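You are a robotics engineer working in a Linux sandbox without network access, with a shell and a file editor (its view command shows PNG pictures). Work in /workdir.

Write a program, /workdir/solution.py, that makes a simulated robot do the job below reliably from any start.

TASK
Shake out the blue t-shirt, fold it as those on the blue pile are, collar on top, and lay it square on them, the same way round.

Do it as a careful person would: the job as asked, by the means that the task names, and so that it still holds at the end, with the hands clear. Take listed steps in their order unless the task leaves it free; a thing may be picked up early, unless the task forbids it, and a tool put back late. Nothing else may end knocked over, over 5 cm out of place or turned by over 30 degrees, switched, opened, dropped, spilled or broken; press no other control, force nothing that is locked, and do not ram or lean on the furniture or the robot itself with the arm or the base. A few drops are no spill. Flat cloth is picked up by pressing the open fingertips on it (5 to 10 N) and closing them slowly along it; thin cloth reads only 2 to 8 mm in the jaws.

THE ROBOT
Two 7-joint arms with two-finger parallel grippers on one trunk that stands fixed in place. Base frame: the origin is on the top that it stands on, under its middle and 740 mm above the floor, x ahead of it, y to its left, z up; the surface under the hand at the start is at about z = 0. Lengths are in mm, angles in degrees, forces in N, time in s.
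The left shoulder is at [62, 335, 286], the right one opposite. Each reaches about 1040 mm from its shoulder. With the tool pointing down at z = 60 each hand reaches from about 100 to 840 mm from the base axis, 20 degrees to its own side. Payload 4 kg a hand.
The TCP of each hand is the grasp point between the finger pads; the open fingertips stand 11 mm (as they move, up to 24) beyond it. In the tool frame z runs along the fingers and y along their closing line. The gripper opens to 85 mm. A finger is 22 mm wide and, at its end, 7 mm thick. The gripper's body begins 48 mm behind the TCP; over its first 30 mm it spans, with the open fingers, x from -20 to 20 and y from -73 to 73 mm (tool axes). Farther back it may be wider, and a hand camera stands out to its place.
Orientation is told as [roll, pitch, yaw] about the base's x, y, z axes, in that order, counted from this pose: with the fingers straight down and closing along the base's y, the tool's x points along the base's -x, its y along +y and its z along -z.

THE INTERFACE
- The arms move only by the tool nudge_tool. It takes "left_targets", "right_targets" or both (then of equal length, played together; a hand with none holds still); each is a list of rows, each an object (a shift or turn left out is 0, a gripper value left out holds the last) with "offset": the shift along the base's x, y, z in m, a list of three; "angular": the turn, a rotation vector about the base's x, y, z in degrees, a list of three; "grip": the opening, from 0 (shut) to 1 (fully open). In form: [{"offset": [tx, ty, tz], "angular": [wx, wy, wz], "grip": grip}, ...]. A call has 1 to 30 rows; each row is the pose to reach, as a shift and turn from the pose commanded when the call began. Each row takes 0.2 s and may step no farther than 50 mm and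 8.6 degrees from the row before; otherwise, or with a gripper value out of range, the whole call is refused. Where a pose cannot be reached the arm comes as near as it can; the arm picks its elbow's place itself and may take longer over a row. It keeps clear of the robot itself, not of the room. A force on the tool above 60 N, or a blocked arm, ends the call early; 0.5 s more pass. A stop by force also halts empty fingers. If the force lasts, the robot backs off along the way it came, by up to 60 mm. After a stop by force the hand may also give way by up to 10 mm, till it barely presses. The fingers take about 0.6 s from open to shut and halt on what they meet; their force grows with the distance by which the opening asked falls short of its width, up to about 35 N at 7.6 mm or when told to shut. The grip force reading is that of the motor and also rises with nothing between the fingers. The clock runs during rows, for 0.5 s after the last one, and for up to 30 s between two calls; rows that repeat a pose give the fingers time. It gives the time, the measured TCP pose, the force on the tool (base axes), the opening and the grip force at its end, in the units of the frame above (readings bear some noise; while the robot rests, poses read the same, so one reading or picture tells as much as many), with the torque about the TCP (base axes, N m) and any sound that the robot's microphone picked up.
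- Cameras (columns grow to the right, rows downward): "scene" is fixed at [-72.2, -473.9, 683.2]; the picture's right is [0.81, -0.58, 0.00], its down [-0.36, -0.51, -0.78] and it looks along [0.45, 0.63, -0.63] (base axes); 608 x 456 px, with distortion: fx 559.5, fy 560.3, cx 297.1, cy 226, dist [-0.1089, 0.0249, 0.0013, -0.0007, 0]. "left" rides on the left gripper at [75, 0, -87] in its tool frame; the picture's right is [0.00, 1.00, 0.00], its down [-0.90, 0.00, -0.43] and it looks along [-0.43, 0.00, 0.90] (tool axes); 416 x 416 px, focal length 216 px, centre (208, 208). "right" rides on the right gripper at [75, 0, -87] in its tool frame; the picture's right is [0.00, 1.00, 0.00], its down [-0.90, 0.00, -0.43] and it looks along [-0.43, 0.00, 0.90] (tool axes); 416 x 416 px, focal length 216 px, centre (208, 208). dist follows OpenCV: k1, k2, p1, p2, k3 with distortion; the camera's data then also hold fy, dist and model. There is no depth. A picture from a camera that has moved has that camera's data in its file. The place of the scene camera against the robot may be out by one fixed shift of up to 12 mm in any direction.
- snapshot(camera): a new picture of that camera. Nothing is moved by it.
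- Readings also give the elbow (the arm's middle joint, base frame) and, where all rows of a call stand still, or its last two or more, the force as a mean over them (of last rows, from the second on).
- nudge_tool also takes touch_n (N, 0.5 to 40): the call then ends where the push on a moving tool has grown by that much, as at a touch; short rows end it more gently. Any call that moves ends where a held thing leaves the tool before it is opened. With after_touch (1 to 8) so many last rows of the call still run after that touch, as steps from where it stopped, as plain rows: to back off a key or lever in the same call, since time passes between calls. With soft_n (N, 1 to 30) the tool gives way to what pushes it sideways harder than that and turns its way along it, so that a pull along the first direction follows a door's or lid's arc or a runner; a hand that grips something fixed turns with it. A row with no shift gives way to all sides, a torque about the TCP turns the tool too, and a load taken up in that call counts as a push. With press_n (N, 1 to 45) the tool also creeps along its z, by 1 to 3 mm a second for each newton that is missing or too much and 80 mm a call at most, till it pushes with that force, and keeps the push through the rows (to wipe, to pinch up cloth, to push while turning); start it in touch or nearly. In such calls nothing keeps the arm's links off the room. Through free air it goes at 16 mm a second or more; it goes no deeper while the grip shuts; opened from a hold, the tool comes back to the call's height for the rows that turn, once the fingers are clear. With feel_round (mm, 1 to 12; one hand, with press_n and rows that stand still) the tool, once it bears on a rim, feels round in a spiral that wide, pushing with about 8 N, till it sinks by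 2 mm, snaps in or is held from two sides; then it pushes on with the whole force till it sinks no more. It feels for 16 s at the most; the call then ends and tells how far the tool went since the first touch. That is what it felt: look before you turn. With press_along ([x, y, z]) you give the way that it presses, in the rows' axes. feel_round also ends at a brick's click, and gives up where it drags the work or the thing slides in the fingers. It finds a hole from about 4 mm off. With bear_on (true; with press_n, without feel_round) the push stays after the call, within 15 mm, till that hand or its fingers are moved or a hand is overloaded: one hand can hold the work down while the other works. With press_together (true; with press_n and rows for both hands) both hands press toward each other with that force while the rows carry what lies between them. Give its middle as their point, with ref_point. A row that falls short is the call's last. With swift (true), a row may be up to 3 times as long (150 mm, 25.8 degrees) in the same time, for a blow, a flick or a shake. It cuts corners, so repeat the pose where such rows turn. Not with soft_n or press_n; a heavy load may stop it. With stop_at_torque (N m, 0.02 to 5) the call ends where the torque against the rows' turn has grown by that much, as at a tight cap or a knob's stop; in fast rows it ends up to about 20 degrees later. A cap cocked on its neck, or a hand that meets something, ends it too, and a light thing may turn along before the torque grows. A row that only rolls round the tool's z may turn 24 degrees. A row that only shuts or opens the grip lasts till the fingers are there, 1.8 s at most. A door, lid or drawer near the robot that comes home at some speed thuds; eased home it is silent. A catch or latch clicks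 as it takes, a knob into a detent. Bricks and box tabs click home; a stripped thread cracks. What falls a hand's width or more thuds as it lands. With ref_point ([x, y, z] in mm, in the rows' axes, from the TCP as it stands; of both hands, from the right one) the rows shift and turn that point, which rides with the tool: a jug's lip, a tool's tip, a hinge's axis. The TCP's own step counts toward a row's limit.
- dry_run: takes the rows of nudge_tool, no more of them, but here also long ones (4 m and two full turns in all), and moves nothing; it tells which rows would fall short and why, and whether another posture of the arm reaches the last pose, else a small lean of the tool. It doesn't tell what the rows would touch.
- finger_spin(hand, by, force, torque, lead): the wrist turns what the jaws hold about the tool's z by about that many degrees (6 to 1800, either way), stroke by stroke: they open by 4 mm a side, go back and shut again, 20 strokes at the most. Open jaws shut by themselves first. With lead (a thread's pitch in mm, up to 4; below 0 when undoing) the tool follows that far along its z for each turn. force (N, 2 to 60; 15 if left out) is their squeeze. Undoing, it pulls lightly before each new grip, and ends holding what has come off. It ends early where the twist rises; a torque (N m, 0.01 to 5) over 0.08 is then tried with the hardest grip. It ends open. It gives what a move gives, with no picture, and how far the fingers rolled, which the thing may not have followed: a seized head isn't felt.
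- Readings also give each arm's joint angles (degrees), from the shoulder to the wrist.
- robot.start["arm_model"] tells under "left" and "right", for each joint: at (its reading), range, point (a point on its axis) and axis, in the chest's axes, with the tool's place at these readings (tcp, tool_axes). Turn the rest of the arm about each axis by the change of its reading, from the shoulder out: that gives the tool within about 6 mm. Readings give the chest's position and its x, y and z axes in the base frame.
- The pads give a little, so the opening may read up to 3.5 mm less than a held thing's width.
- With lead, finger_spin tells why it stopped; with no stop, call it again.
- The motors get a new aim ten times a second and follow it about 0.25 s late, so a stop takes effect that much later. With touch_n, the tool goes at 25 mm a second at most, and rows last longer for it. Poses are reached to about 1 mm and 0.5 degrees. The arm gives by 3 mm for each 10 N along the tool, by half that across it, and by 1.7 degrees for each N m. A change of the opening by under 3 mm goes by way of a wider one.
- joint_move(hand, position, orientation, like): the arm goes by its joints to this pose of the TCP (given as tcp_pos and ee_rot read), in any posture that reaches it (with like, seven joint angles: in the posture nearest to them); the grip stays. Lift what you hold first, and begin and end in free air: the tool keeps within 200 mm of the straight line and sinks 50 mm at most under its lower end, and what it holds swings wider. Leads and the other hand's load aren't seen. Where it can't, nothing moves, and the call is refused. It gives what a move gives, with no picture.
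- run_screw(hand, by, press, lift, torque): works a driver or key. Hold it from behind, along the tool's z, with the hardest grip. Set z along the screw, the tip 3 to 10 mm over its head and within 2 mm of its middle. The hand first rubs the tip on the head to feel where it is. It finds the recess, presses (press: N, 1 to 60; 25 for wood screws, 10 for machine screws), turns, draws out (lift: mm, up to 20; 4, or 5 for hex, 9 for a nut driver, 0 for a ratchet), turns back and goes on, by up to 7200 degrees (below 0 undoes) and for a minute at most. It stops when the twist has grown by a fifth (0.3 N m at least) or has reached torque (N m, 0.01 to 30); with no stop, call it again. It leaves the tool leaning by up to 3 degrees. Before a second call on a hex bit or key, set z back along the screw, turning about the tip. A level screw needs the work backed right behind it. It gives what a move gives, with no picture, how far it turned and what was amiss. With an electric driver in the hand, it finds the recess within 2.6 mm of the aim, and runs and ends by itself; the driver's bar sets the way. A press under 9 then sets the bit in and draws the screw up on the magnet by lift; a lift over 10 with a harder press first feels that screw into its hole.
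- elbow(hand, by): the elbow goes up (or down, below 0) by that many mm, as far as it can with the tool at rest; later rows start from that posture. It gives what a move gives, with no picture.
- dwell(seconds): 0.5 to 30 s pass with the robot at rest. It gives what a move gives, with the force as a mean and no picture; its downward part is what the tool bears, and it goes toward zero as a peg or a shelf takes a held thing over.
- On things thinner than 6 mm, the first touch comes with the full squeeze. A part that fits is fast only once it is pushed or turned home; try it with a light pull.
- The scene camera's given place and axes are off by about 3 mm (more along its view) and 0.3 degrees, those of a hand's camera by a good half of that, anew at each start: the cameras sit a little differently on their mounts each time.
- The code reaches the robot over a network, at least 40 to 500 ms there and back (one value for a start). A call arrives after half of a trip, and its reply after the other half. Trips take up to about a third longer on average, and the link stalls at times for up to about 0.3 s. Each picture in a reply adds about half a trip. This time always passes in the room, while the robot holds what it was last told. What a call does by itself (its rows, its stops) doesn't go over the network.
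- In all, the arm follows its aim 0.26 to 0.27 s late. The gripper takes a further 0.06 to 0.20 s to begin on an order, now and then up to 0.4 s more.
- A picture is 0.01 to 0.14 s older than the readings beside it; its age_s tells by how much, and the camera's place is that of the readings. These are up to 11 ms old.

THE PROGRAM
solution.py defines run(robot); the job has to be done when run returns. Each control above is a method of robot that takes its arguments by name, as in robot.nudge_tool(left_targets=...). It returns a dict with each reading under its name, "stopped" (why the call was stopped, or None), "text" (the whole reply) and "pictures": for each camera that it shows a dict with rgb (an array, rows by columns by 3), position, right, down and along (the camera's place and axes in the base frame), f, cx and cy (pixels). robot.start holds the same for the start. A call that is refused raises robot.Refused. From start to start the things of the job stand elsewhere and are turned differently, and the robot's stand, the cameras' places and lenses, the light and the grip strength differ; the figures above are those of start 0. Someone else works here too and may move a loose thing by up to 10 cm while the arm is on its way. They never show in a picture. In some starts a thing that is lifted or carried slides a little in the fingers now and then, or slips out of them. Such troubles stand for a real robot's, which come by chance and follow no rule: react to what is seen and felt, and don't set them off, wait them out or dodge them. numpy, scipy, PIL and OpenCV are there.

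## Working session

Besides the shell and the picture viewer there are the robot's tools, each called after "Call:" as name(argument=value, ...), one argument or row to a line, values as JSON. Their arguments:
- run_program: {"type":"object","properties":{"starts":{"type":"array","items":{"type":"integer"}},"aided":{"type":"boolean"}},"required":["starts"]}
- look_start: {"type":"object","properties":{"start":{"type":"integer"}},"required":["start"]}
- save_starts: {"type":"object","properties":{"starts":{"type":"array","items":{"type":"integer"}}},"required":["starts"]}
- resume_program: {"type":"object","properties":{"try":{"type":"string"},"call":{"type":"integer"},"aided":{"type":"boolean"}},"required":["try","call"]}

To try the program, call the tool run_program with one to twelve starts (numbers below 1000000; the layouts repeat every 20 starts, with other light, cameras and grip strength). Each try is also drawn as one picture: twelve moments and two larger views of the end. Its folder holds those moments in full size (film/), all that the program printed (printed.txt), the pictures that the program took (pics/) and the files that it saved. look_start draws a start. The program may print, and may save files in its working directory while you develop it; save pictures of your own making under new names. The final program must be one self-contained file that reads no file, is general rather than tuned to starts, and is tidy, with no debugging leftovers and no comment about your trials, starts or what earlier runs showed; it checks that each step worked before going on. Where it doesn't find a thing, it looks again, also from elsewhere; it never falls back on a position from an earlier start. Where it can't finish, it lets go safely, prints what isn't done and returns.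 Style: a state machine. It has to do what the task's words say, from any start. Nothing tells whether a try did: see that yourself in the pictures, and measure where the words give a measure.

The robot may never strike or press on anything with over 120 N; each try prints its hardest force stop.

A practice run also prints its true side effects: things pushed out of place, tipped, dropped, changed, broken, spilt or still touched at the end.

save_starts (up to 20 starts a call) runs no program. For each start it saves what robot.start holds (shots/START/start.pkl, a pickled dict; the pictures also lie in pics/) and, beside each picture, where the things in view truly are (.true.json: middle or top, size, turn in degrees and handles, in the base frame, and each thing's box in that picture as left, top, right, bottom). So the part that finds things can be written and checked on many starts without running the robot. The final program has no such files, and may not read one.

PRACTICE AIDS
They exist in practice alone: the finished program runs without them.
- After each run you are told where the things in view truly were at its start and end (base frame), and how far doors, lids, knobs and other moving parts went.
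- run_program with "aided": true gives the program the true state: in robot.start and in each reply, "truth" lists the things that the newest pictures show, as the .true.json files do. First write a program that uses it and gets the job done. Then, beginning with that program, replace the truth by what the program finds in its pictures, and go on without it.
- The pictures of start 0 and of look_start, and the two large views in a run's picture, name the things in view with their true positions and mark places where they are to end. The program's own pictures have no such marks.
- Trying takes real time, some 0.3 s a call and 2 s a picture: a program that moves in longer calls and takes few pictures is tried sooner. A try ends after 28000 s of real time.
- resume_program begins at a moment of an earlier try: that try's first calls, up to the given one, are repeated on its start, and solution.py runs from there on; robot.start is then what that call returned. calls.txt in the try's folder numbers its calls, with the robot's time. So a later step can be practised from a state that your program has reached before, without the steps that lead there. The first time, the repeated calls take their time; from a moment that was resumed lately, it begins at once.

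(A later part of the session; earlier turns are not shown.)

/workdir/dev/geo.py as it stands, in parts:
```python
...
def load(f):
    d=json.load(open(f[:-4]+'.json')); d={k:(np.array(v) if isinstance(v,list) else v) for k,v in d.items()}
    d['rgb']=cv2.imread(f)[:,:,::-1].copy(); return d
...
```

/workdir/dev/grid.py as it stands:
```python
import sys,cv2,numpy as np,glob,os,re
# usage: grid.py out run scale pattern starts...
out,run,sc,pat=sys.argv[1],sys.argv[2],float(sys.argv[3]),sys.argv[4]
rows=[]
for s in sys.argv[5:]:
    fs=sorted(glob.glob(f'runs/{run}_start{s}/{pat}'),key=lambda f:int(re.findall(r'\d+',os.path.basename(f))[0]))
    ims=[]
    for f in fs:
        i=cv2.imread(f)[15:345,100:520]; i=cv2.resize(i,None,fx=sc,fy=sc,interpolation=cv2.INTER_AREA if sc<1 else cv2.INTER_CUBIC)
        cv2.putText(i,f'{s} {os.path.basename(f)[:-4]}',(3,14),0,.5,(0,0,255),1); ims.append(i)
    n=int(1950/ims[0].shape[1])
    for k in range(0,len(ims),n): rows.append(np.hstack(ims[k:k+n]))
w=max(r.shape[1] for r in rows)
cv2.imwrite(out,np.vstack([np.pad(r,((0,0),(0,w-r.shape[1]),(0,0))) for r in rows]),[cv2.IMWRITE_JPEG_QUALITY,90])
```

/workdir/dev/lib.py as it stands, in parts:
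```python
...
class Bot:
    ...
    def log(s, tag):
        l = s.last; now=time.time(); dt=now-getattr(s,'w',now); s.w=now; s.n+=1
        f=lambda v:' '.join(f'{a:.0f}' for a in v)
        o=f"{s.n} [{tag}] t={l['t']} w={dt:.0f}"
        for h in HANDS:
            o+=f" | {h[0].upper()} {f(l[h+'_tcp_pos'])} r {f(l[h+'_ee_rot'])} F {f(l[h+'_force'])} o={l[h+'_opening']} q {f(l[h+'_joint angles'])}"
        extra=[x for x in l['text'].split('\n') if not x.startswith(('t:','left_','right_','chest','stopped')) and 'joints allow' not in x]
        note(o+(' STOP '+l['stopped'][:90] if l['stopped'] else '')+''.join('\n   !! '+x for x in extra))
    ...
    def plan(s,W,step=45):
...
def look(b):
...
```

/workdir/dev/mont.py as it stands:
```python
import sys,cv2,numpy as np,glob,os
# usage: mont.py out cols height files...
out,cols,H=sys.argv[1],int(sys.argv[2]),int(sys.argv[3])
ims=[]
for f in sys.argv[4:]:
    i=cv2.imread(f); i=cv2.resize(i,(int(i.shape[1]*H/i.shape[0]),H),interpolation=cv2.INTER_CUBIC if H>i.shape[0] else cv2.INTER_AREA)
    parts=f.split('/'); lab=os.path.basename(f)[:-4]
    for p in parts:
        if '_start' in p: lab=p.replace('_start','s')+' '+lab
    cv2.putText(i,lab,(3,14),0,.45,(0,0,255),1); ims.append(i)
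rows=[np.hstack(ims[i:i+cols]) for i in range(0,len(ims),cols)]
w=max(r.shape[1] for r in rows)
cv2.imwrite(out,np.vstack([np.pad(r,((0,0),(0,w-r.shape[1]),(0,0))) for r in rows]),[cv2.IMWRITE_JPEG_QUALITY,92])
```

```bash
cd /workdir && python dev/grid.py pics/g.jpg 005 0.9 'o*.png' 0 1 2 3 12 13 && ls start0/pics runs/005_start0 runs/005_start0/film && cat runs/005_start0/log.txt | cut -c1-260
```

```text
runs/005_start0:
calls.txt
film
film.png
log.txt
look0.pkl
look1.pkl
look2.pkl
look3.pkl
look4.pkl
o0.png
o1.png
o2.png
o3.png
o4.png
pics
printed.txt
solution.py

runs/005_start0/film:
00_0s.png
01_18s.png
02_25s.png
03_43s.png
04_53s.png
05_63s.png
06_78s.png
07_85s.png
08_98s.png
09_113s.png
10_117s.png
11_129s.png

start0/pics:
000_left.json
000_left.png
000_right.json
000_right.png
000_scene.json
000_scene.png
1 [look] t=3.6 w=0 | L 291 251 449 r 0 0 90 F -0 1 0 o=85.2 q 11 -9 -6 88 -1 100 73 | R 290 -122 451 r 0 0 -90 F 1 0 -0 o=85.0 q -6 2 -50 79 1 100 47
4 [over] t=9.2 w=19 | L 131 -60 34 r 0 -0 59 F 0 0 1 o=51.3 q 62 40 -26 115 32 32 12 | R 300 -468 379 r -0 -0 -45 F -1 -0 -1 o=85.0 q -17 -6 11 98 2 87 163
5 [pinch] t=13.6 w=99 | L 131 -61 27 r 0 -0 59 F -1 2 7 o=4.9 q 62 41 -25 115 32 31 11 | R 300 -468 379 r -0 -0 -45 F 1 0 1 o=85.0 q -17 -6 11 98 2 87 163
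6 [lift] t=17.4 w=107 | L 323 -165 567 r -35 30 36 F 1 -0 -1 o=4.9 q 14 16 -48 61 -11 69 78 | R 300 -468 379 r -0 -0 -45 F 0 0 -0 o=85.0 q -17 -6 11 98 2 87 163
7 [shake] t=19.9 w=54 | L 324 -163 570 r -35 30 35 F 1 -0 0 o=4.9 q 14 16 -49 61 -12 69 78 | R 300 -468 379 r -0 -0 -45 F -0 1 0 o=85.0 q -17 -6 11 98 2 87 163
8 [drag] t=25.2 w=122 | L 317 332 42 r -0 0 45 F 0 -1 0 o=4.7 q -9 28 -10 141 22 12 113 | R 300 -468 379 r -0 -0 -45 F 0 0 2 o=85.0 q -17 -6 11 98 2 87 163
9 [look] t=29.7 w=62 | L 289 249 450 r 0 -0 90 F 0 -0 -0 o=85.0 q -27 -10 -35 87 -6 102 81 | R 290 -120 449 r 0 0 -90 F -0 0 -0 o=85.0 q -66 -16 -81 79 -16 103 72
12 [over] t=34.5 w=19 | L 327 366 31 r -0 -0 108 F 0 -0 -0 o=51.3 q -15 31 -9 139 25 12 54 | R 303 40 32 r -0 0 -92 F 0 1 -0 o=51.3 q -90 -56 -119 106 -60 57 84
13 [pinch] t=42.9 w=213 | L 327 366 28 r 0 0 108 F -1 0 7 o=8.6 q -15 31 -9 139 25 11 55 | R 304 41 26 r 0 0 -92 F -1 1 6 o=3.4 q -90 -57 -120 106 -60 57 85
14 [lift] t=46.2 w=96 | L 280 224 447 r -7 18 69 F -0 -0 -0 o=8.6 q -35 -14 -24 94 -25 101 117 | R 280 -104 449 r 7 19 -69 F 0 1 0 o=3.4 q -39 -13 -49 90 -30 95 97
15 [stretch] t=48.9 w=68 | L 280 256 448 r -7 19 69 F -1 -2 -1 o=5.4 q -35 -13 -19 94 -24 103 123 | R 281 -136 450 r 7 19 -69 F -0 0 -0 o=3.4 q -38 -14 -41 92 -30 97 103 STOP stopped in row 4 (right hand): the force on the tool changed by as much as was asked;
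taut 391.8059468665579
16 [ease] t=50.8 w=44 | L 280 249 451 r -7 19 69 F 0 -0 -1 o=5.4 q -35 -13 -20 94 -24 103 121 | R 279 -129 448 r 7 19 -69 F 0 1 -0 o=3.4 q -38 -14 -42 92 -30 96 102
17 [shake] t=53.0 w=54 | L 281 248 455 r -7 19 69 F -0 -0 -0 o=5.4 q -26 -12 -14 93 -23 102 118 | R 276 -125 448 r 7 19 -69 F 0 -1 -0 o=3.4 q -32 -14 -40 92 -28 95 99
19 [lay] t=57.8 w=120 | L 477 245 38 r 0 0 45 F -1 -2 1 o=5.4 q -4 41 -23 110 27 35 99 | R 482 -130 42 r -0 0 -45 F 0 2 -0 o=3.4 q -1 50 -42 100 44 48 73
20 [look] t=62.3 w=63 | L 291 255 449 r -0 -0 90 F -0 0 1 o=85.0 q -19 -10 -28 88 -5 101 81 | R 292 -124 450 r -0 0 -90 F -0 0 -0 o=84.9 q -12 2 -55 79 2 100 47
23 [over] t=68.5 w=21 | L 287 124 32 r 0 0 2 F -0 1 0 o=51.1 q 25 34 -23 132 39 20 97 | R 298 -468 378 r 0 -0 -45 F 0 -1 0 o=84.9 q -20 -6 10 99 1 87 164
24 [pinch] t=73.1 w=73 | L 287 124 26 r 0 -0 1 F 0 1 6 o=4.3 q 26 35 -22 132 40 20 96 | R 298 -468 378 r 0 -0 -45 F -0 0 0 o=84.9 q -20 -6 10 99 1 87 164
25 [lift] t=77.3 w=60 | L 320 -165 570 r -36 30 35 F 0 0 -1 o=4.0 q 14 15 -48 62 -12 68 78 | R 298 -468 378 r 0 -0 -45 F -1 -1 0 o=84.9 q -20 -6 9 99 1 87 164
26 [shake] t=80.6 w=40 | L 317 -164 569 r -36 30 35 F 1 0 -1 o=4.0 q 13 14 -49 63 -13 68 78 | R 298 -468 378 r 0 -0 -45 F -1 0 0 o=84.9 q -20 -6 10 99 1 87 164
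27 [drag] t=85.1 w=68 | L 323 332 44 r -0 0 45 F -0 -0 0 o=3.8 q -10 28 -12 139 22 14 113 | R 298 -468 378 r 0 -0 -45 F -0 0 1 o=84.9 q -20 -6 10 99 1 87 164
28 [look] t=90.3 w=36 | L 289 251 451 r 0 -0 90 F -0 -0 -0 o=85.4 q -26 -10 -34 87 -6 102 82 | R 291 -120 453 r 0 0 -90 F 0 -0 -1 o=84.9 q -68 -19 -77 78 -20 105 76
31 [over] t=98.1 w=24 | L 330 361 32 r -0 0 -26 F -0 1 -0 o=51.2 q -36 37 -40 138 63 26 148 | R 361 -59 30 r 0 0 -77 F 0 0 -0 o=50.7 q -105 -51 -124 113 -58 50 117
32 [pinch] t=106.9 w=148 | L 329 360 26 r -0 -0 -26 F -1 -0 7 o=6.7 q -35 38 -38 138 66 24 146 | R 362 -59 26 r -0 0 -77 F -0 1 7 o=5.0 q -106 -51 -124 113 -58 50 118
33 [lift] t=111.0 w=173 | L 281 271 449 r -7 19 69 F 0 -1 -0 o=4.4 q -120 19 -131 93 -6 96 97 | R 278 -150 446 r 7 18 -69 F 0 1 -0 o=5.0 q -46 -17 -42 93 -31 100 110
34 [stretch] t=113.2 w=74 | L 281 291 447 r -7 19 68 F 0 -3 -0 o=4.4 q -120 20 -128 93 -4 97 100 | R 279 -170 447 r 7 18 -69 F 1 3 -1 o=5.0 q -46 -16 -39 93 -30 101 113 STOP stopped in row 3 (right hand): the force on the tool changed by as much as was asked; 
taut 460.7036140513769
35 [ease] t=114.4 w=41 | L 280 284 450 r -7 19 69 F -0 -1 -0 o=4.4 q -120 20 -129 92 -5 97 98 | R 281 -163 451 r 7 18 -69 F 1 2 -1 o=5.0 q -46 -16 -40 92 -31 101 111
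36 [shake] t=116.6 w=79 | L 280 286 453 r -7 19 69 F 0 -1 -1 o=4.4 q -120 20 -129 92 -5 98 99 | R 276 -160 450 r 7 18 -69 F 1 3 -1 o=5.0 q -42 -16 -38 93 -30 100 109
38 [lay] t=121.7 w=180 | L 476 280 39 r -0 0 45 F 0 -2 0 o=4.4 q -154 -42 -147 111 -36 38 165 | R 484 -168 39 r 0 0 -45 F 1 2 -0 o=5.0 q -5 48 -41 104 44 45 76
39 [look] t=127.3 w=56 | L 294 250 448 r 0 -0 90 F -0 -0 -0 o=84.8 q -107 10 -135 87 8 101 63 | R 292 -121 453 r -0 0 -90 F 1 -0 0 o=85.0 q -9 3 -54 78 2 100 46
```

View /workdir/pics/g.jpg

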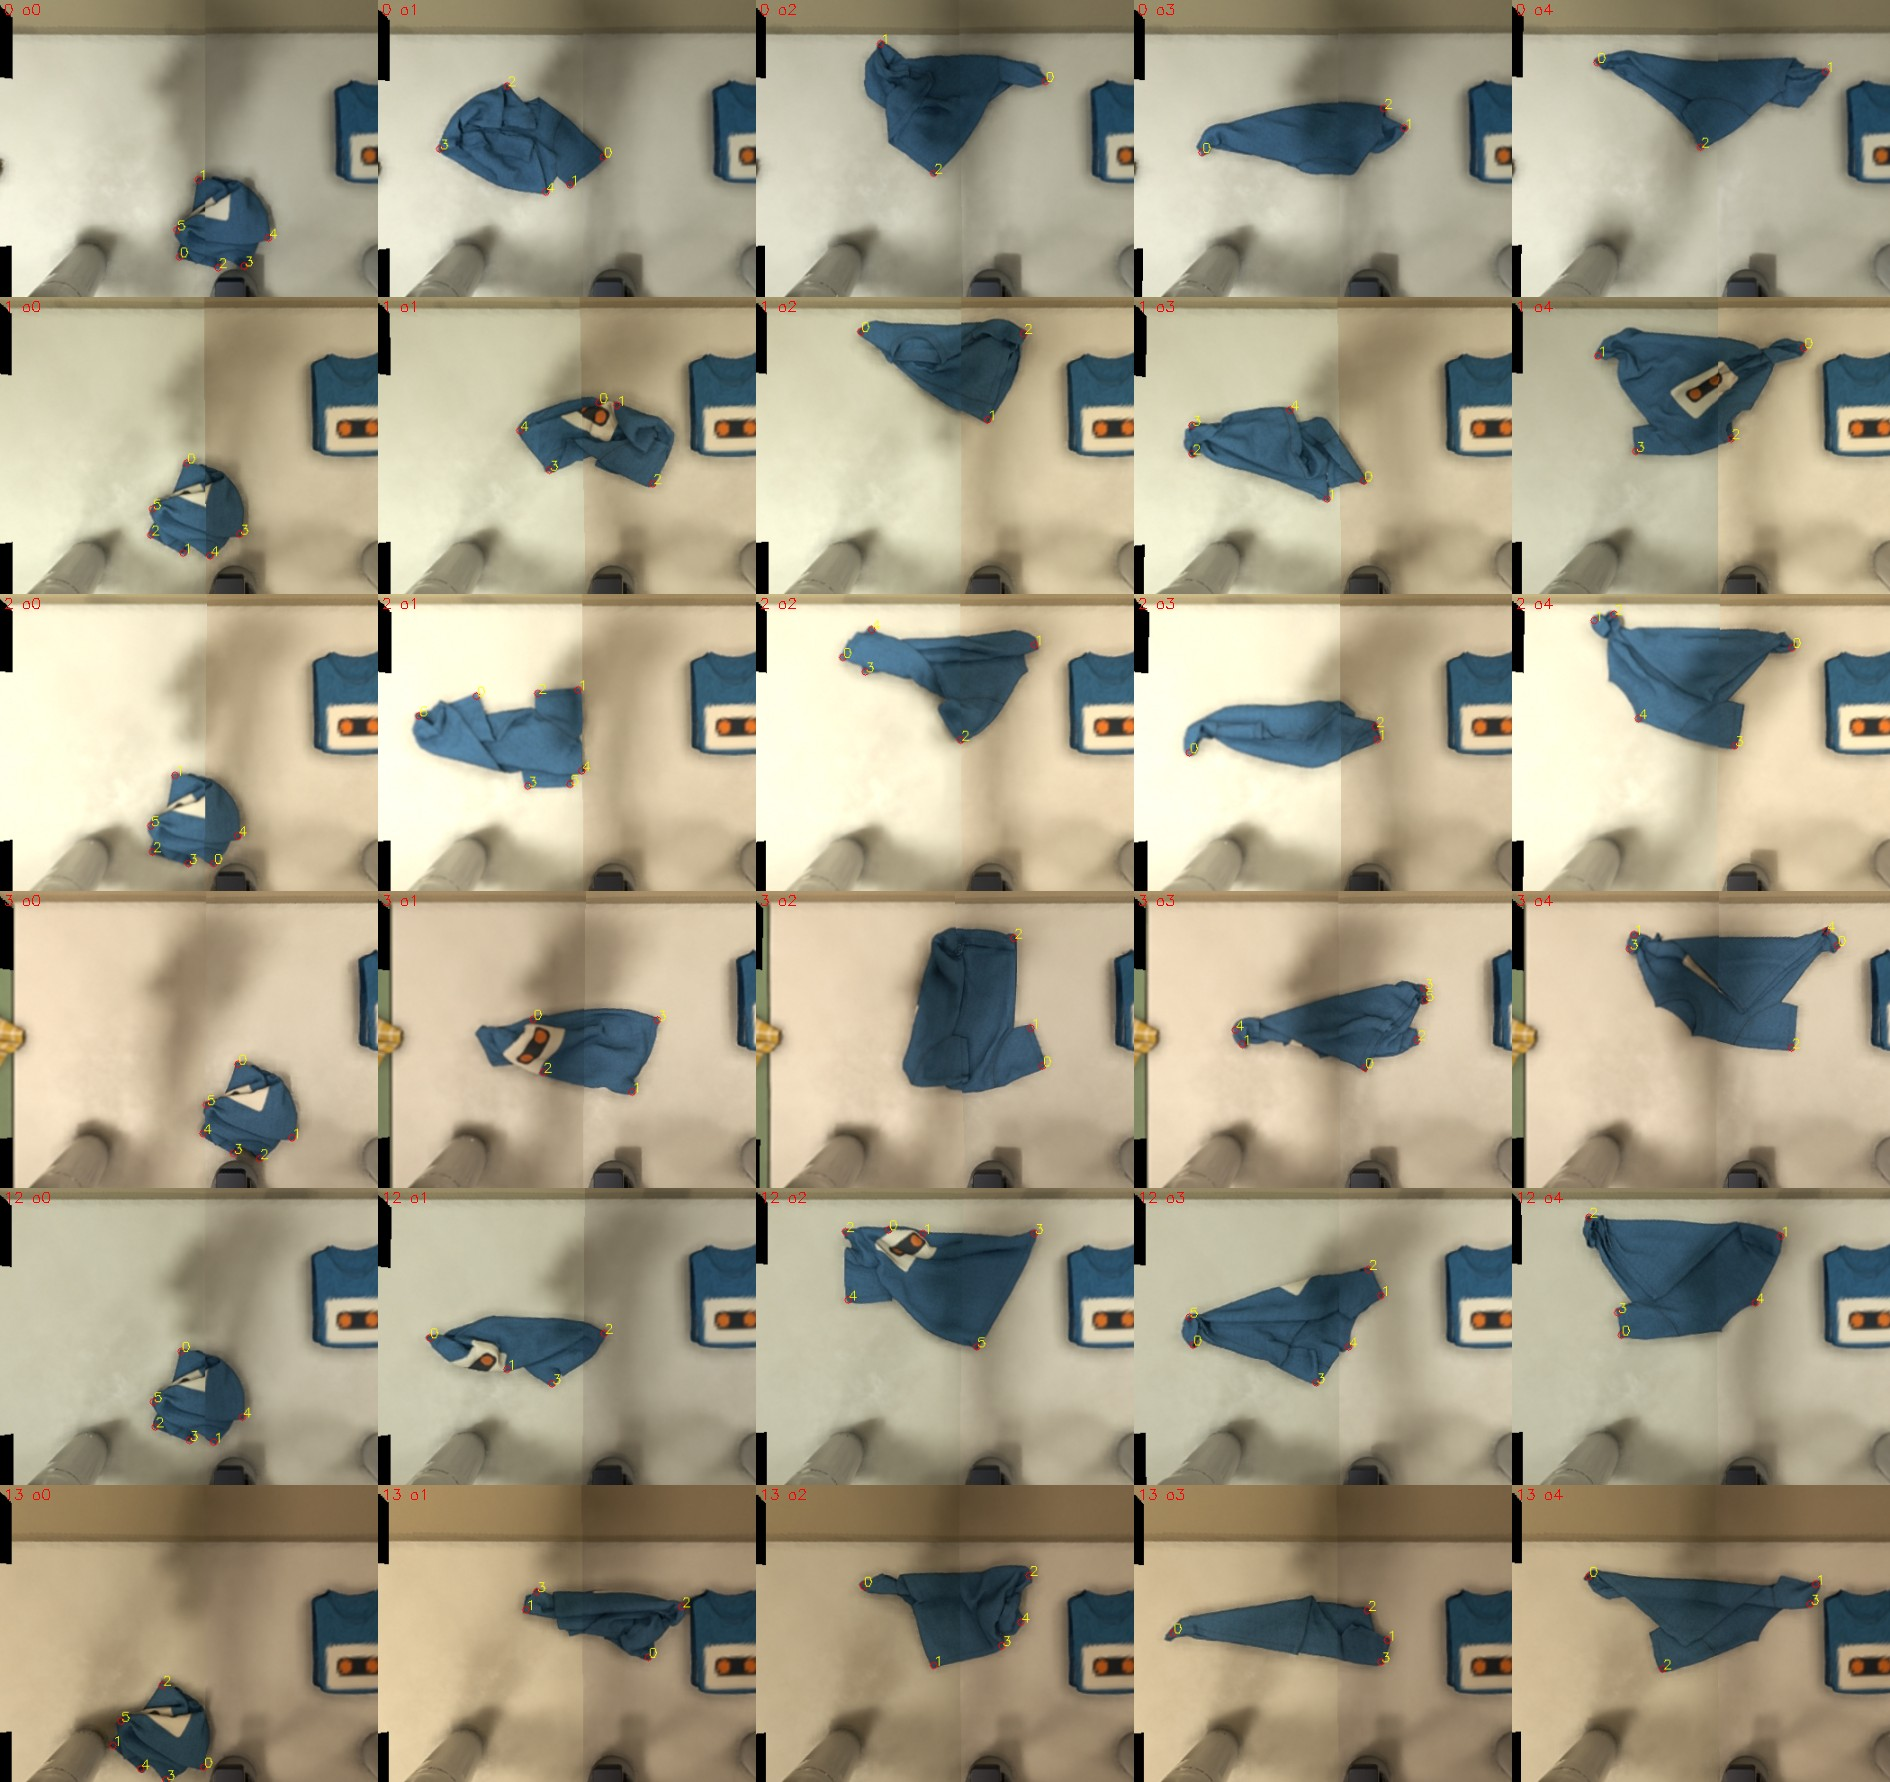

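View /workdir/start0/pics/000_scene.png

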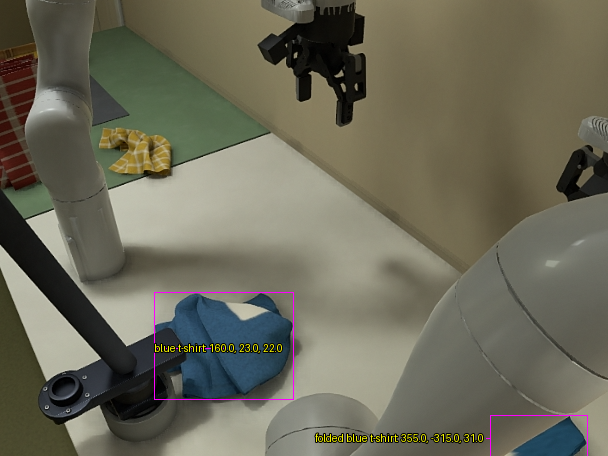

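```bash
cd /workdir && python - <<'E'
import pickle,json,numpy as np
S=pickle.load(open('shots/0/start.pkl','rb'))
print(S['arm_model']['left']['range'])
print(S['pictures']['left'].keys())
for k in range(20):
    T={}
    for c in ('scene','right','left'):
        for t in json.load(open(f'shots/{k}/pics/000_{c}.true.json'))['things']:
            T[(t['name'],round(t['centre'][2]))]=t
    print(k,[(n[0][:9],t['centre'],t.get('turn',t.get('yaw'))) for n,t in T.items() if 'shirt' in n[0] and (n[1]>20 or 'folded' not in n[0])])
print(json.load(open(f'shots/0/pics/000_right.true.json')))
E
ls runs/004_start5/pics runs/003_start18/pics; cat runs/005_start0/printed.txt | head -30
```

```text
[[-175.0, 175.0], [-126.0, 126.0], [-175.0, 175.0], [2.0, 145.0], [-175.0, 175.0], [-117.0, 117.0], [-175.0, 175.0]]
dict_keys(['position', 'right', 'down', 'along', 'f', 'cx', 'cy', 'age_s', 'rgb'])
0 [('blue t-sh', [160.0, 23.0, 22.0], None), ('folded bl', [355.0, -315.0, 31.0], -89.0)]
1 [('blue t-sh', [180.0, 74.0, 22.0], None), ('folded bl', [405.0, -265.0, 31.0], -89.0)]
2 [('blue t-sh', [153.0, 86.0, 22.0], None), ('folded bl', [405.0, -265.0, 31.0], -89.0)]
3 [('blue t-sh', [165.0, -37.0, 22.0], None), ('folded bl', [405.0, -365.0, 31.0], -89.0)]
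4 [('blue t-sh', [204.0, 63.0, 22.0], None), ('folded bl', [405.0, -365.0, 31.0], -89.0)]
5 [('blue t-sh', [216.0, 73.0, 22.0], None), ('folded bl', [405.0, -315.0, 31.0], -89.0)]
6 [('blue t-sh', [211.0, 89.0, 22.0], None), ('folded bl', [405.0, -265.0, 31.0], -89.0)]
7 [('blue t-sh', [125.0, 134.0, 22.0], None), ('folded bl', [305.0, -265.0, 31.0], -89.0)]
8 [('blue t-sh', [178.0, 71.0, 22.0], None), ('folded bl', [405.0, -315.0, 31.0], -89.0)]
9 [('blue t-sh', [44.0, 134.0, 22.0], None), ('folded bl', [305.0, -265.0, 31.0], -89.0)]
10 [('blue t-sh', [166.0, 79.0, 22.0], None), ('folded bl', [355.0, -315.0, 31.0], -89.0)]
11 [('blue t-sh', [189.0, 25.0, 22.0], None), ('folded bl', [405.0, -315.0, 31.0], -89.0)]
12 [('blue t-sh', [189.0, 73.0, 22.0], None), ('folded bl', [405.0, -265.0, 31.0], -89.0)]
13 [('blue t-sh', [106.0, 146.0, 22.0], None), ('folded bl', [305.0, -265.0, 31.0], -89.0)]
14 [('blue t-sh', [162.0, 11.0, 22.0], None), ('folded bl', [405.0, -365.0, 31.0], -89.0)]
15 [('blue t-sh', [117.0, 122.0, 22.0], None), ('folded bl', [305.0, -265.0, 31.0], -89.0)]
16 [('blue t-sh', [172.0, 113.0, 22.0], None), ('folded bl', [405.0, -265.0, 31.0], -89.0)]
17 [('blue t-sh', [215.0, 70.0, 22.0], None), ('folded bl', [405.0, -265.0, 31.0], -89.0)]
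18 [('blue t-sh', [252.0, 90.0, 22.0], None), ('folded bl', [405.0, -315.0, 31.0], -89.0)]
19 [('blue t-sh', [137.0, 121.0, 22.0], None), ('folded bl', [305.0, -265.0, 31.0], -89.0)]
{'time_s': 0.0, 'things': [{'name': 'blue t-shirt', 'centre': [160.0, 23.0, 22.0], 'corners': [[57.0, -21.0, 15.0], [187.0, -68.0, 16.0], [255.0, 80.0, 10.0], [78.0, 122.0, 5.0]], 'top_z': 65.0}, {'name': 'folded blue t-shirt', 'centre': [355.0, -315.0, 31.0], 'size': [189.0, 229.0, 21.0], 'yaw': -89.0, 'tilt': 0, 'foot_top_z': [21.0, 42.0], 'box': [122, 0, 270, 140]}, {'name': 'folded blue t-shirt', 'centre': [365.0, -311.0, 10.0], 'size': [189.0, 229.0, 21.0], 'yaw': -91.0, 'tilt': 0, 'foot_top_z': [-2.0, 22.0], 'box': [172, 0, 273, 141]}]}
runs/003_start18/pics:
000_left.json
000_left.png
000_right.json
000_right.png
000_scene.json
000_scene.png
002_left.json
002_left.png
010_right.json
010_right.png
011_scene.json
011_scene.png

runs/004_start5/pics:
000_left.json
000_left.png
000_right.json
000_right.png
000_scene.json
000_scene.png
002_left.json
002_left.png
009_right.json
009_right.png
010_scene.json
010_scene.png
012_right.json
012_right.png
021_left.json
021_left.png
022_scene.json
022_scene.png
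024_left.json
024_left.png
030_scene.json
030_scene.png
```

```bash
cd /workdir && python dev/mont.py pics/m.jpg 4 416 runs/005_start0/pics/*left.png runs/005_start13/pics/*right.png
```

```text
(no output)
```

View /workdir/pics/m.jpg

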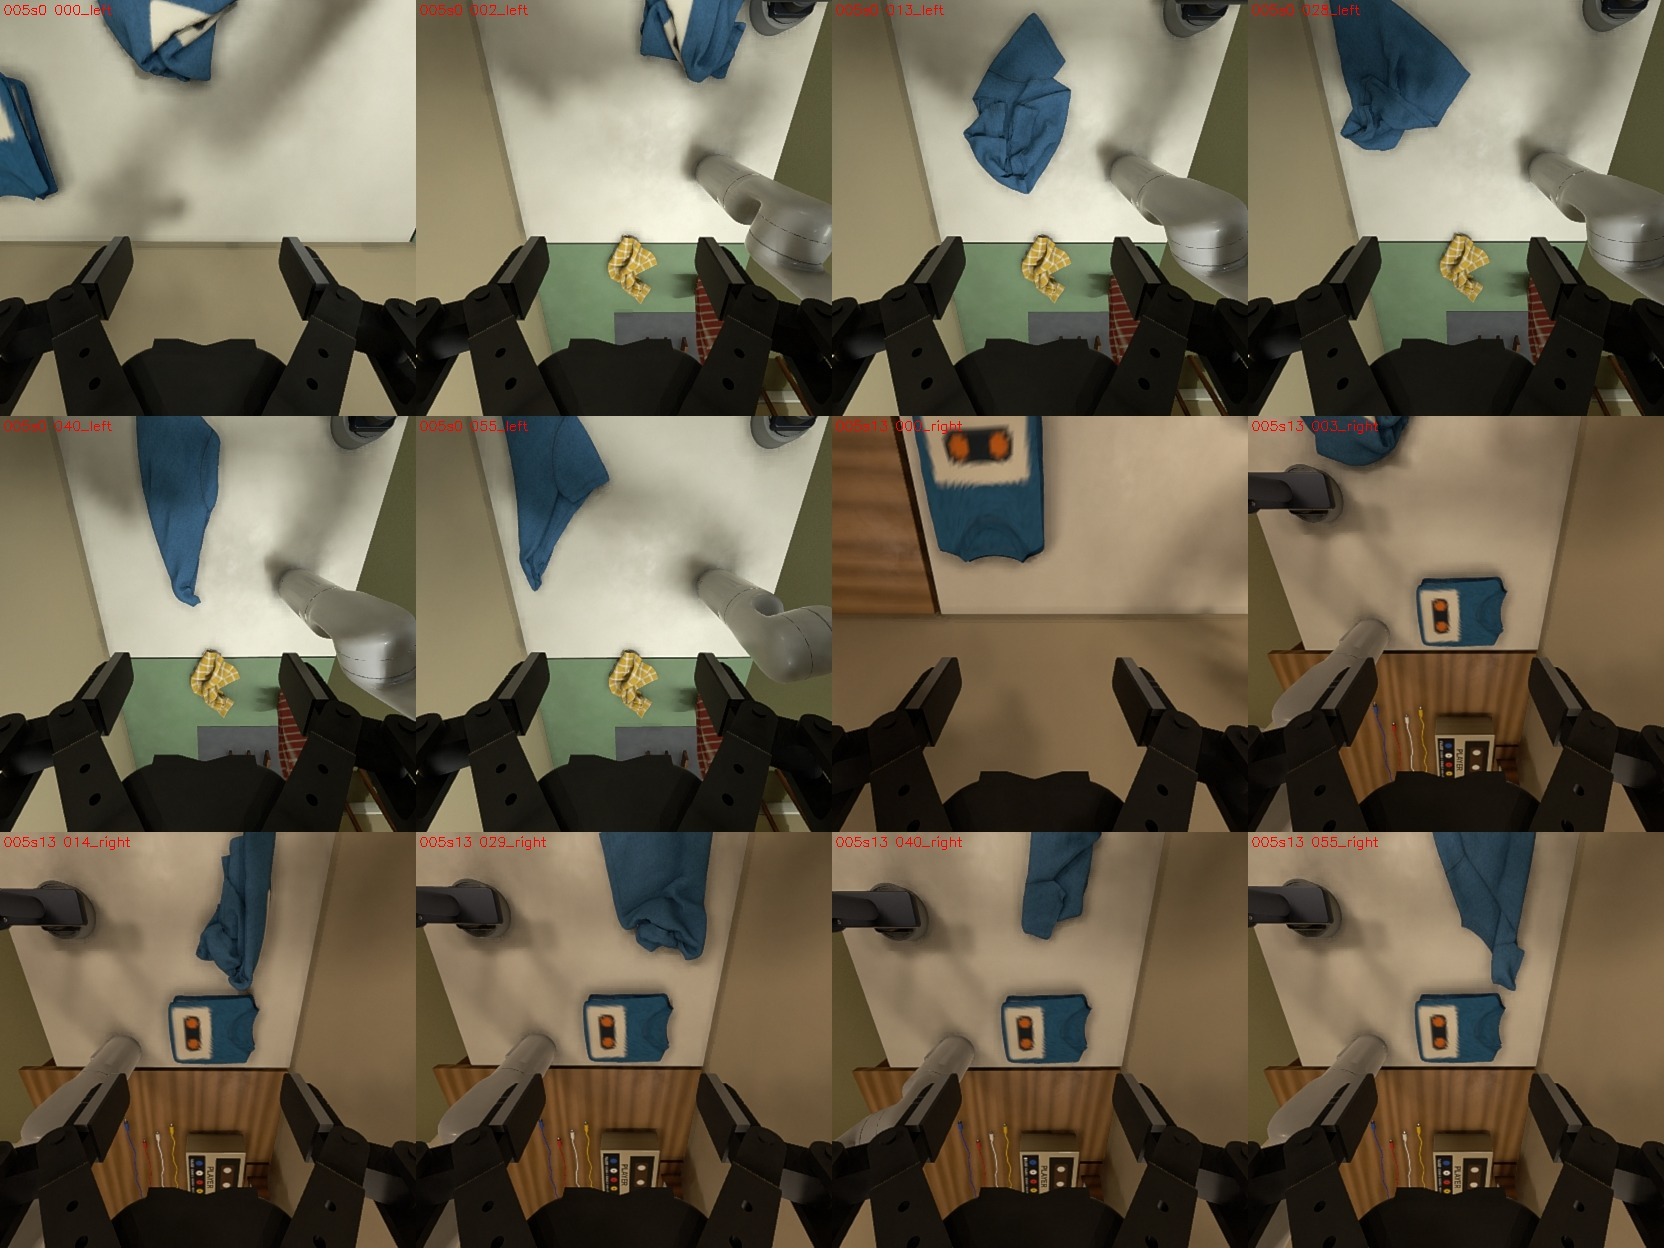

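```bash
mkdir -p /workdir/src && cd /workdir && cat > src/p0_head.py <<'E'
"""Shake out the t-shirt, fold it like those on the pile and lay it on them.

Lengths are in mm and angles in degrees, in the base frame.
"""
import itertools

import cv2
import numpy as np
from scipy.spatial.transform import Rotation

cv2.setNumThreads(1)

HANDS = ('left', 'right')
SIDE = {'left': 1, 'right': -1}


def other(hand):
    return 'right' if hand == 'left' else 'left'


def length(v):
    return float(np.linalg.norm(v))


def unit(v):
    return np.asarray(v, float) / (length(v) + 1e-9)


def perp(v):
    return np.array([-v[1], v[0]])


def heading(v):
    return float(np.degrees(np.arctan2(v[1], v[0])))


def direction(angle):
    return np.array([np.cos(np.radians(angle)), np.sin(np.radians(angle))])


def wrap(angle, period=360):
    return (angle + period / 2) % period - period / 2


E
cat > src/p2_vision.py <<'E'
# ---------------------------------------------------------------- seeing

CELL = 2.0
ORIGIN = np.array([-180.0, -580.0])
GRID_X, GRID_Y = np.meshgrid(np.arange(ORIGIN[0], 760, CELL),
                             np.arange(ORIGIN[1], 700, CELL), indexing='ij')

# The part of a hand camera's picture that the open fingers leave free.
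PAST_FINGERS = cv2.fillPoly(np.zeros((416, 416), np.uint8), [np.array(
    [[1, 1], [414, 1], [414, 280], [345, 255], [320, 230], [274, 230], [274, 332],
     [141, 332], [141, 230], [95, 230], [70, 255], [1, 280]])], 1)

# The flat shirt: u across from its middle, v down from the tips of the collar.
SLEEVE = np.array([242.0, 120.0])
HEM = np.array([151.0, 400.0])
HALF_OUTLINE = np.array([[0, 12], [30, 10], [51, 0], [135, 44], SLEEVE, [185, 198], [153, 182], HEM])
OUTLINE = np.vstack([HALF_OUTLINE, HALF_OUTLINE[:0:-1] * [-1, 1]])
FOLDED = np.array([210.0, 175.0])


def disc(radius):
    size = 2 * int(round(radius / CELL)) + 1
    return cv2.getStructuringElement(cv2.MORPH_ELLIPSE, (size, size))


def lookup(field, points, origin=ORIGIN):
    """The values of a gridded field at points given in mm."""
    index = ((points - origin) / CELL + 0.5).astype(np.intp)
    return field[np.clip(index[..., 0], 0, field.shape[0] - 1),
                 np.clip(index[..., 1], 0, field.shape[1] - 1)]


def paint(polygon, shape=GRID_X.shape, origin=ORIGIN):
    corners = np.round((np.asarray(polygon) - origin) / CELL * 8)[:, ::-1].astype(np.int32)
    return cv2.fillPoly(np.zeros(shape, np.uint8), [corners], 1, shift=3)


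def signed_distance(mask):
    """The distance to the edge of a mask, below 0 inside it."""
    outside = cv2.distanceTransform(1 - mask, cv2.DIST_L2, 5)
    inside = cv2.distanceTransform(mask, cv2.DIST_L2, 5)
    return (outside - inside + mask - 0.5) * CELL


def resample(polygon, count):
    closed = np.vstack([polygon, polygon[:1]])
    run = np.r_[0, np.cumsum(np.linalg.norm(np.diff(closed, axis=0), axis=1))]
    at = np.linspace(0, run[-1], count, endpoint=False)
    return np.c_[np.interp(at, run, closed[:, 0]), np.interp(at, run, closed[:, 1])]


def rectangle(centre, angle, size):
    along = direction(angle)
    return np.array([centre + along * size[0] * a / 2 + perp(along) * size[1] * b / 2
                     for a, b in ((1, 1), (1, -1), (-1, -1), (-1, 1))])


class Plan:
    """Hand camera pictures laid onto one level plane, as seen from above."""

    def __init__(self, pictures, height):
        blue = np.ones(GRID_X.shape, bool)
        nearest = np.full(GRID_X.shape, np.inf)
        self.rgb = np.zeros(GRID_X.shape + (3,), np.uint8)
        for picture in pictures:
            x, y, z = picture['position']
            dx, dy = (GRID_X - x).astype(np.float32), (GRID_Y - y).astype(np.float32)
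            right, down, along = (dx * float(a[0]) + dy * float(a[1]) + float((height - z) * a[2])
                                  for a in (picture['right'], picture['down'], picture['along']))
            scale = float(picture['f']) / np.maximum(along, 1)
            column = right * scale + float(picture['cx'] - 0.5)
            row = down * scale + float(picture['cy'] - 0.5)
            rgb = cv2.remap(picture['rgb'], column, row, cv2.INTER_LINEAR)
            seen = cv2.remap(PAST_FINGERS, column, row, cv2.INTER_NEAREST) > 0
            blue &= (self.blueness(rgb) > 0.2) | ~seen
            distance = np.where(seen, np.hypot(dx, dy), np.inf)
            self.rgb[distance < nearest] = rgb[distance < nearest]
            nearest = np.minimum(nearest, distance)
        self.seen = np.isfinite(nearest)
        self.blue = cv2.morphologyEx((blue & self.seen).astype(np.uint8), cv2.MORPH_OPEN, disc(2))
        red, green = self.rgb[..., 0].astype(int), self.rgb[..., 1].astype(int)
        self.dots = ((self.blueness(self.rgb) < -0.45) & (red > 1.55 * green)).astype(np.uint8)

    @staticmethod
    def blueness(rgb):
        soft = cv2.GaussianBlur(rgb.astype(np.float32), (0, 0), 0.7)
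        return (soft[..., 2] - soft[..., 0]) / (soft[..., 2] + soft[..., 0] + 12)

    def cloth(self):
        """Blue cloth together with its print."""
        near_print = cv2.distanceTransform(1 - self.dots, cv2.DIST_L2, 3) * CELL < 55
        bridged = cv2.morphologyEx(self.blue, cv2.MORPH_CLOSE, np.ones((51, 51), np.uint8))
        joined = cv2.morphologyEx(self.blue | bridged & near_print, cv2.MORPH_CLOSE, disc(2))
        outlines, _ = cv2.findContours(joined, cv2.RETR_EXTERNAL, cv2.CHAIN_APPROX_SIMPLE)
        return cv2.drawContours(np.zeros_like(joined), outlines, -1, 1, -1)

    def wall(self):
        """The x of the dark line where the table meets the wall."""
        light = np.log(cv2.GaussianBlur(self.rgb.sum(2).astype(np.float32), (0, 0), 1) + 10)
        usable = cv2.erode((self.seen & (self.blue == 0)).astype(np.uint8), disc(8)) > 0
        usable = (usable & (np.abs(GRID_Y - 80) < 330))[2:-2]
        drop = light[:-4] - light[4:]
        xs = GRID_X[2:-2, 0]
        steps = np.array([np.median(d[u]) if x > 380 and u.sum() > 50 else 0
                          for x, d, u in zip(xs, drop, usable)])
        if steps.max() < 0.08:
            return None
        first = int(np.argmax(steps > 0.5 * steps.max()))
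        return float(xs[first + np.argmax(steps[first:first + 5])])


class Shape:
    """The largest patch of a mask."""

    def __init__(self, mask):
        outlines, _ = cv2.findContours(mask, cv2.RETR_EXTERNAL, cv2.CHAIN_APPROX_NONE)
        self.area = 0.0
        if not outlines:
            return
        outline = max(outlines, key=cv2.contourArea)
        self.mask = cv2.drawContours(np.zeros_like(mask), [outline], 0, 1, -1)
        self.area = self.mask.sum() * CELL ** 2
        self.edge = outline[:, 0, ::-1] * CELL + ORIGIN
        self.centre = np.array([GRID_X[self.mask > 0].mean(), GRID_Y[self.mask > 0].mean()])
        self.distance = signed_distance(self.mask)
        self.hull = cv2.convexHull(self.edge.astype(np.float32))

    def corners(self, bluntest=130):
        """Outer corners as (place, inward direction, angle), the sharpest first."""
        back, ahead = (np.roll(self.edge, n, 0) - self.edge for n in (11, -11))
        back /= np.linalg.norm(back, axis=1, keepdims=True) + 1e-9
        ahead /= np.linalg.norm(ahead, axis=1, keepdims=True) + 1e-9
        angles = np.degrees(np.arccos(np.clip((back * ahead).sum(1), -1, 1)))
        found = []
        for i in np.argsort(angles):
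            if angles[i] > bluntest:
                break
            place, inward = self.edge[i], unit(back[i] + ahead[i])
            if (lookup(self.mask, place + 8 * inward) and all(length(place - f[0]) > 25 for f in found)
                    and cv2.pointPolygonTest(self.hull, tuple(place), True) < 15):
                found.append((place, inward, angles[i]))
        return found

    def outermost(self, toward, near=None, radius=np.inf):
        """The point of the edge that lies farthest in a direction."""
        edge = self.edge if near is None else self.edge[np.linalg.norm(self.edge - near, axis=1) < radius]
        if not len(edge):
            return None
        reach = edge @ toward
        return edge[reach > reach.max() - 3].mean(0)


TEMPLATE_ORIGIN = np.array([-400.0, -160.0])
TEMPLATE = signed_distance(paint(OUTLINE, (400, 360), TEMPLATE_ORIGIN))
TEMPLATE_EDGE = resample(OUTLINE, 70).astype(np.float32)


class Lie:
    """How the shirt lies, taken as flat but for one straight fold.

    The figures are: the angle of the fold's normal on the shirt and its distance from the
    shirt's middle; the angle on the table from the fold to the cloth; and where on the table
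    the fold's point nearest to the shirt's middle lies.
    """
    MIDDLE = np.array([0.0, 200.0], np.float32)

    def __init__(self, shape):
        self.shape = shape
        self.rim = resample(shape.edge, 90).astype(np.float32)
        guesses = np.vstack([self.guesses(a, b) for a, b in self.straight_sides()])
        errors = self.errors(guesses)
        seeds = []
        for guess in guesses[np.argsort(errors)[:60]]:
            if len(seeds) < 4 and all(np.abs(guess - s) @ [0.05, 0.02, 0.1, 0, 0] > 1 for s in seeds):
                seeds.append(guess)
        self.error, self.figures = min((self.refine(s) for s in seeds), key=lambda r: r[0])

    def straight_sides(self):
        corners = cv2.approxPolyDP(self.shape.hull, 14, True)[:, 0]
        sides = sorted(zip(corners, np.roll(corners, -1, 0)), key=lambda s: -length(s[0] - s[1]))
        return sides[:3]

    def guesses(self, a, b):
        inward = unit(perp(b - a))
        inward *= np.sign(inward @ (self.shape.centre - a))
        along = perp(inward)
        depth, span = self.rim @ inward, self.rim @ along
        base = np.percentile(depth, 12)
        turn, offset = (g.ravel() for g in np.meshgrid(np.arange(0, 180, 5), np.arange(-250, 251, 12.5)))
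        normal = direction(turn).T
        own_span = (OUTLINE - self.MIDDLE) @ perp(normal.T)
        own_depth = np.abs((OUTLINE - self.MIDDLE) @ normal.T - offset).max(0)
        likely = np.argsort(np.abs(own_depth - (depth.max() - base) - 5)
                            + 0.4 * np.abs(np.ptp(own_span, axis=0) - np.ptp(span) - 15))[:220]
        shift = (span.max() + span.min() - own_span.max(0) - own_span.min(0))[likely] / 2
        return np.vstack([np.c_[turn[likely], offset[likely], np.full(len(likely), heading(inward)),
                                base * inward + np.outer(shift + extra, along)] for extra in (-22, 0, 22)])

    def errors(self, figures):
        """For many sets of figures, how far the outline that they give is from the one seen."""
        figures = figures.astype(np.float32)
        normal, inward = (direction(figures[:, k]).T[:, None] for k in (0, 2))
        crease, along = normal[..., ::-1] * np.float32([-1, 1]), inward[..., ::-1] * np.float32([-1, 1])
        offset, foot = figures[:, 1, None, None], figures[:, None, 3:]
        depth, span = (((self.rim - foot) * axis).sum(2, keepdims=True) for axis in (inward, along))
        halves = [lookup(TEMPLATE, self.MIDDLE + span * crease + (offset + s * depth) * normal,
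                         TEMPLATE_ORIGIN) for s in (1, -1)]
        missing = np.abs(np.maximum(np.minimum(*halves), -depth[..., 0]))
        own_depth, own_span = (((TEMPLATE_EDGE - self.MIDDLE) * axis).sum(2, keepdims=True)
                               for axis in (normal, crease))
        beyond = lookup(self.shape.distance, foot + own_span * along + np.abs(own_depth - offset) * inward)
        return np.minimum(missing, 30).mean(1) + np.clip(beyond, 0, 30).mean(1)

    def refine(self, figures):
        random = np.random.default_rng(0)
        spread = np.array([5.0, 12, 3, 10, 10])
        for _ in range(9):
            tries = np.vstack([figures, figures + random.normal(size=(110, 5)) * spread])
            errors = self.errors(tries)
            figures = tries[np.argmin(errors)]
            spread *= 0.72
        return float(errors.min()), figures

    def beyond_fold(self, point):
        """How far a point of the shirt is from the fold; the sign tells its half."""
        return (point - self.MIDDLE) @ direction(self.figures[0]) - self.figures[1]

    def place(self, point):
        """Where a point of the shirt lies on the table."""
        inward = direction(self.figures[2])
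        span = (point - self.MIDDLE) @ perp(direction(self.figures[0]))
        return self.figures[3:] + span * perp(inward) + abs(self.beyond_fold(point)) * inward

    def bareness(self, point):
        """How far a point of the shirt lies from the cloth of the other half."""
        mirrored = point - 2 * self.beyond_fold(point) * direction(self.figures[0])
        return float(lookup(TEMPLATE, mirrored, TEMPLATE_ORIGIN))


class Stack:
    """A folded shirt seen from above: its middle and the heading of its collar."""

    def __init__(self, centre, angle, score):
        self.centre, self.angle, self.score = centre, angle, score

    def outline(self, margin=0.0):
        return rectangle(self.centre, self.angle, FOLDED + 2 * margin)


def find_stack(plan, near=None, radius=np.inf):
    """The patch of cloth that is most like a folded shirt with its print on top."""
    cloth = plan.cloth()
    worth = np.where(cloth > 0, 1.0, -1.0).astype(np.float32)
    printed = (cloth > plan.blue).astype(np.float32)
    count, _, stats, centres = cv2.connectedComponentsWithStats(
        cv2.morphologyEx(cloth - plan.blue, cv2.MORPH_OPEN, disc(8)))
    inside = np.stack(np.meshgrid(np.linspace(-0.485, 0.485, 34), np.linspace(-0.485, 0.485, 30)), -1)
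    inside = inside.reshape(-1, 2) * FOLDED
    rings = [resample(rectangle(np.zeros(2), 0, FOLDED + 2 * m), 120) for m in (-6, -2, 2, 6, 12)]
    in_print = (np.abs(inside[:, 0] + 50) < 45) & (np.abs(inside[:, 1]) < 71)

    def scores(poses):
        along = direction(poses[:, 2]).T[:, None]
        across = along[..., ::-1] * [-1, 1]

        def at(field, points):
            return lookup(field, poses[:, None, :2] + points[:, :1] * along + points[:, 1:] * across)
        rim = sum(w * at(worth, ring).mean(1) for w, ring in zip((1.5, 1.5, -1, -1, -1), rings)) / 6
        return (rim + (at(printed, inside) == in_print).mean(1) * 2 - 1) / 2

    best = None
    for k in range(1, count):
        spot = centres[k, ::-1] * CELL + ORIGIN
        if stats[k, cv2.CC_STAT_AREA] * CELL ** 2 < 4000 or (near is not None and length(spot - near) > radius):
            continue
        poses = np.array([[*(spot + 50 * direction(a)), a] for a in range(-180, 180, 6)])
        pose = poses[np.argmax(scores(poses))]
        steps = np.array(list(itertools.product((0, -1, 1), repeat=3)))
        for size in (6, 6, 4, 3, 2, 1, 1):
            poses = pose + steps * [size, size, size / 2]
            marks = scores(poses)
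            pose = poses[np.argmax(marks)]
        if best is None or marks.max() > best.score:
            best = Stack(pose[:2], float(pose[2]), float(marks.max()))
    return best


E
cat > dev/show.py <<'E'
def px(p):
    return int(round(GRID_X.shape[1]-1-(p[1]-ORIGIN[1])/CELL)), int(round(GRID_X.shape[0]-1-(p[0]-ORIGIN[0])/CELL))
def canvas(plan):
    im=plan.rgb[::-1,::-1,::-1].astype(np.float32)
    g=200/max(60,np.percentile(im.max(2)[plan.seen[::-1,::-1]],80))
    return np.clip(255*(im*g/255)**.8,0,255).astype(np.uint8).copy()
def poly(im,P,c,closed=True): cv2.polylines(im,[np.array([px(p) for p in P])],closed,c,1,cv2.LINE_AA)
def draw_lie(im,lie):
    pts=resample(OUTLINE,300); W=[lie.place(p) for p in pts]
    for i,p in enumerate(pts):
        if i%2==0: cv2.circle(im,px(W[i]),0,(0,255,255) if lie.beyond_fold(p)>0 else (0,0,255),-1)
E
cat > dev/t1.py <<'E'
import sys,pickle,glob,time
exec(open('src/p0_head.py').read()+open('src/p2_vision.py').read()+open('dev/show.py').read())
ims=[]
for f in sorted(glob.glob('runs/005_start*/look[24].pkl')):
    cams=pickle.load(open(f,'rb'))[0]
    t=time.process_time()
    P=Plan(cams,4); top=Plan(cams,42); t1=time.process_time()
    pile=find_stack(top); wall=P.wall(); t2=time.process_time()
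    S=Shape(P.cloth()&(1-paint(pile.outline(14)))); L=Lie(S); t3=time.process_time()
    print(f,'wall',wall,'pile',pile.centre.round(1),round(pile.angle,1),round(pile.score,2),'area',S.area,'err',round(L.error,1),L.figures.round(),np.round([t1-t,t2-t1,t3-t2],2))
    im=canvas(P); draw_lie(im,L); poly(im,pile.outline(),(0,255,0))
    im=im[50:340,130:460].copy(); cv2.putText(im,f[14:-4]+f' {L.error:.1f}',(3,14),0,.5,(0,0,255),1); ims.append(im)
while len(ims)%6: ims.append(ims[0]*0)
cv2.imwrite('pics/g.jpg',np.vstack([np.hstack(ims[i:i+6]) for i in range(0,len(ims),6)]),[1,92])
E
python dev/t1.py
```

```text
runs/005_start0/look2.pkl wall 576.0 pile [ 353.  -304.2] 2.5 0.69 area 59044.0 err 19.6 [  9.  12. 178. 526.  78.] [0.25 0.09 0.28]
runs/005_start0/look4.pkl wall 576.0 pile [ 354.5 -304.3] 0.0 0.69 area 52496.0 err 25.9 [ 82. -56. 177. 521.  62.] [0.24 0.09 0.28]Traceback (most recent call last):
  File "/workdir/dev/t1.py", line 9, in <module>
    S=Shape(P.cloth()&(1-paint(pile.outline(14)))); L=Lie(S); t3=time.process_time()
                               ^^^^^^^^^^^^
AttributeError: 'NoneType' object has no attribute 'outline'
```

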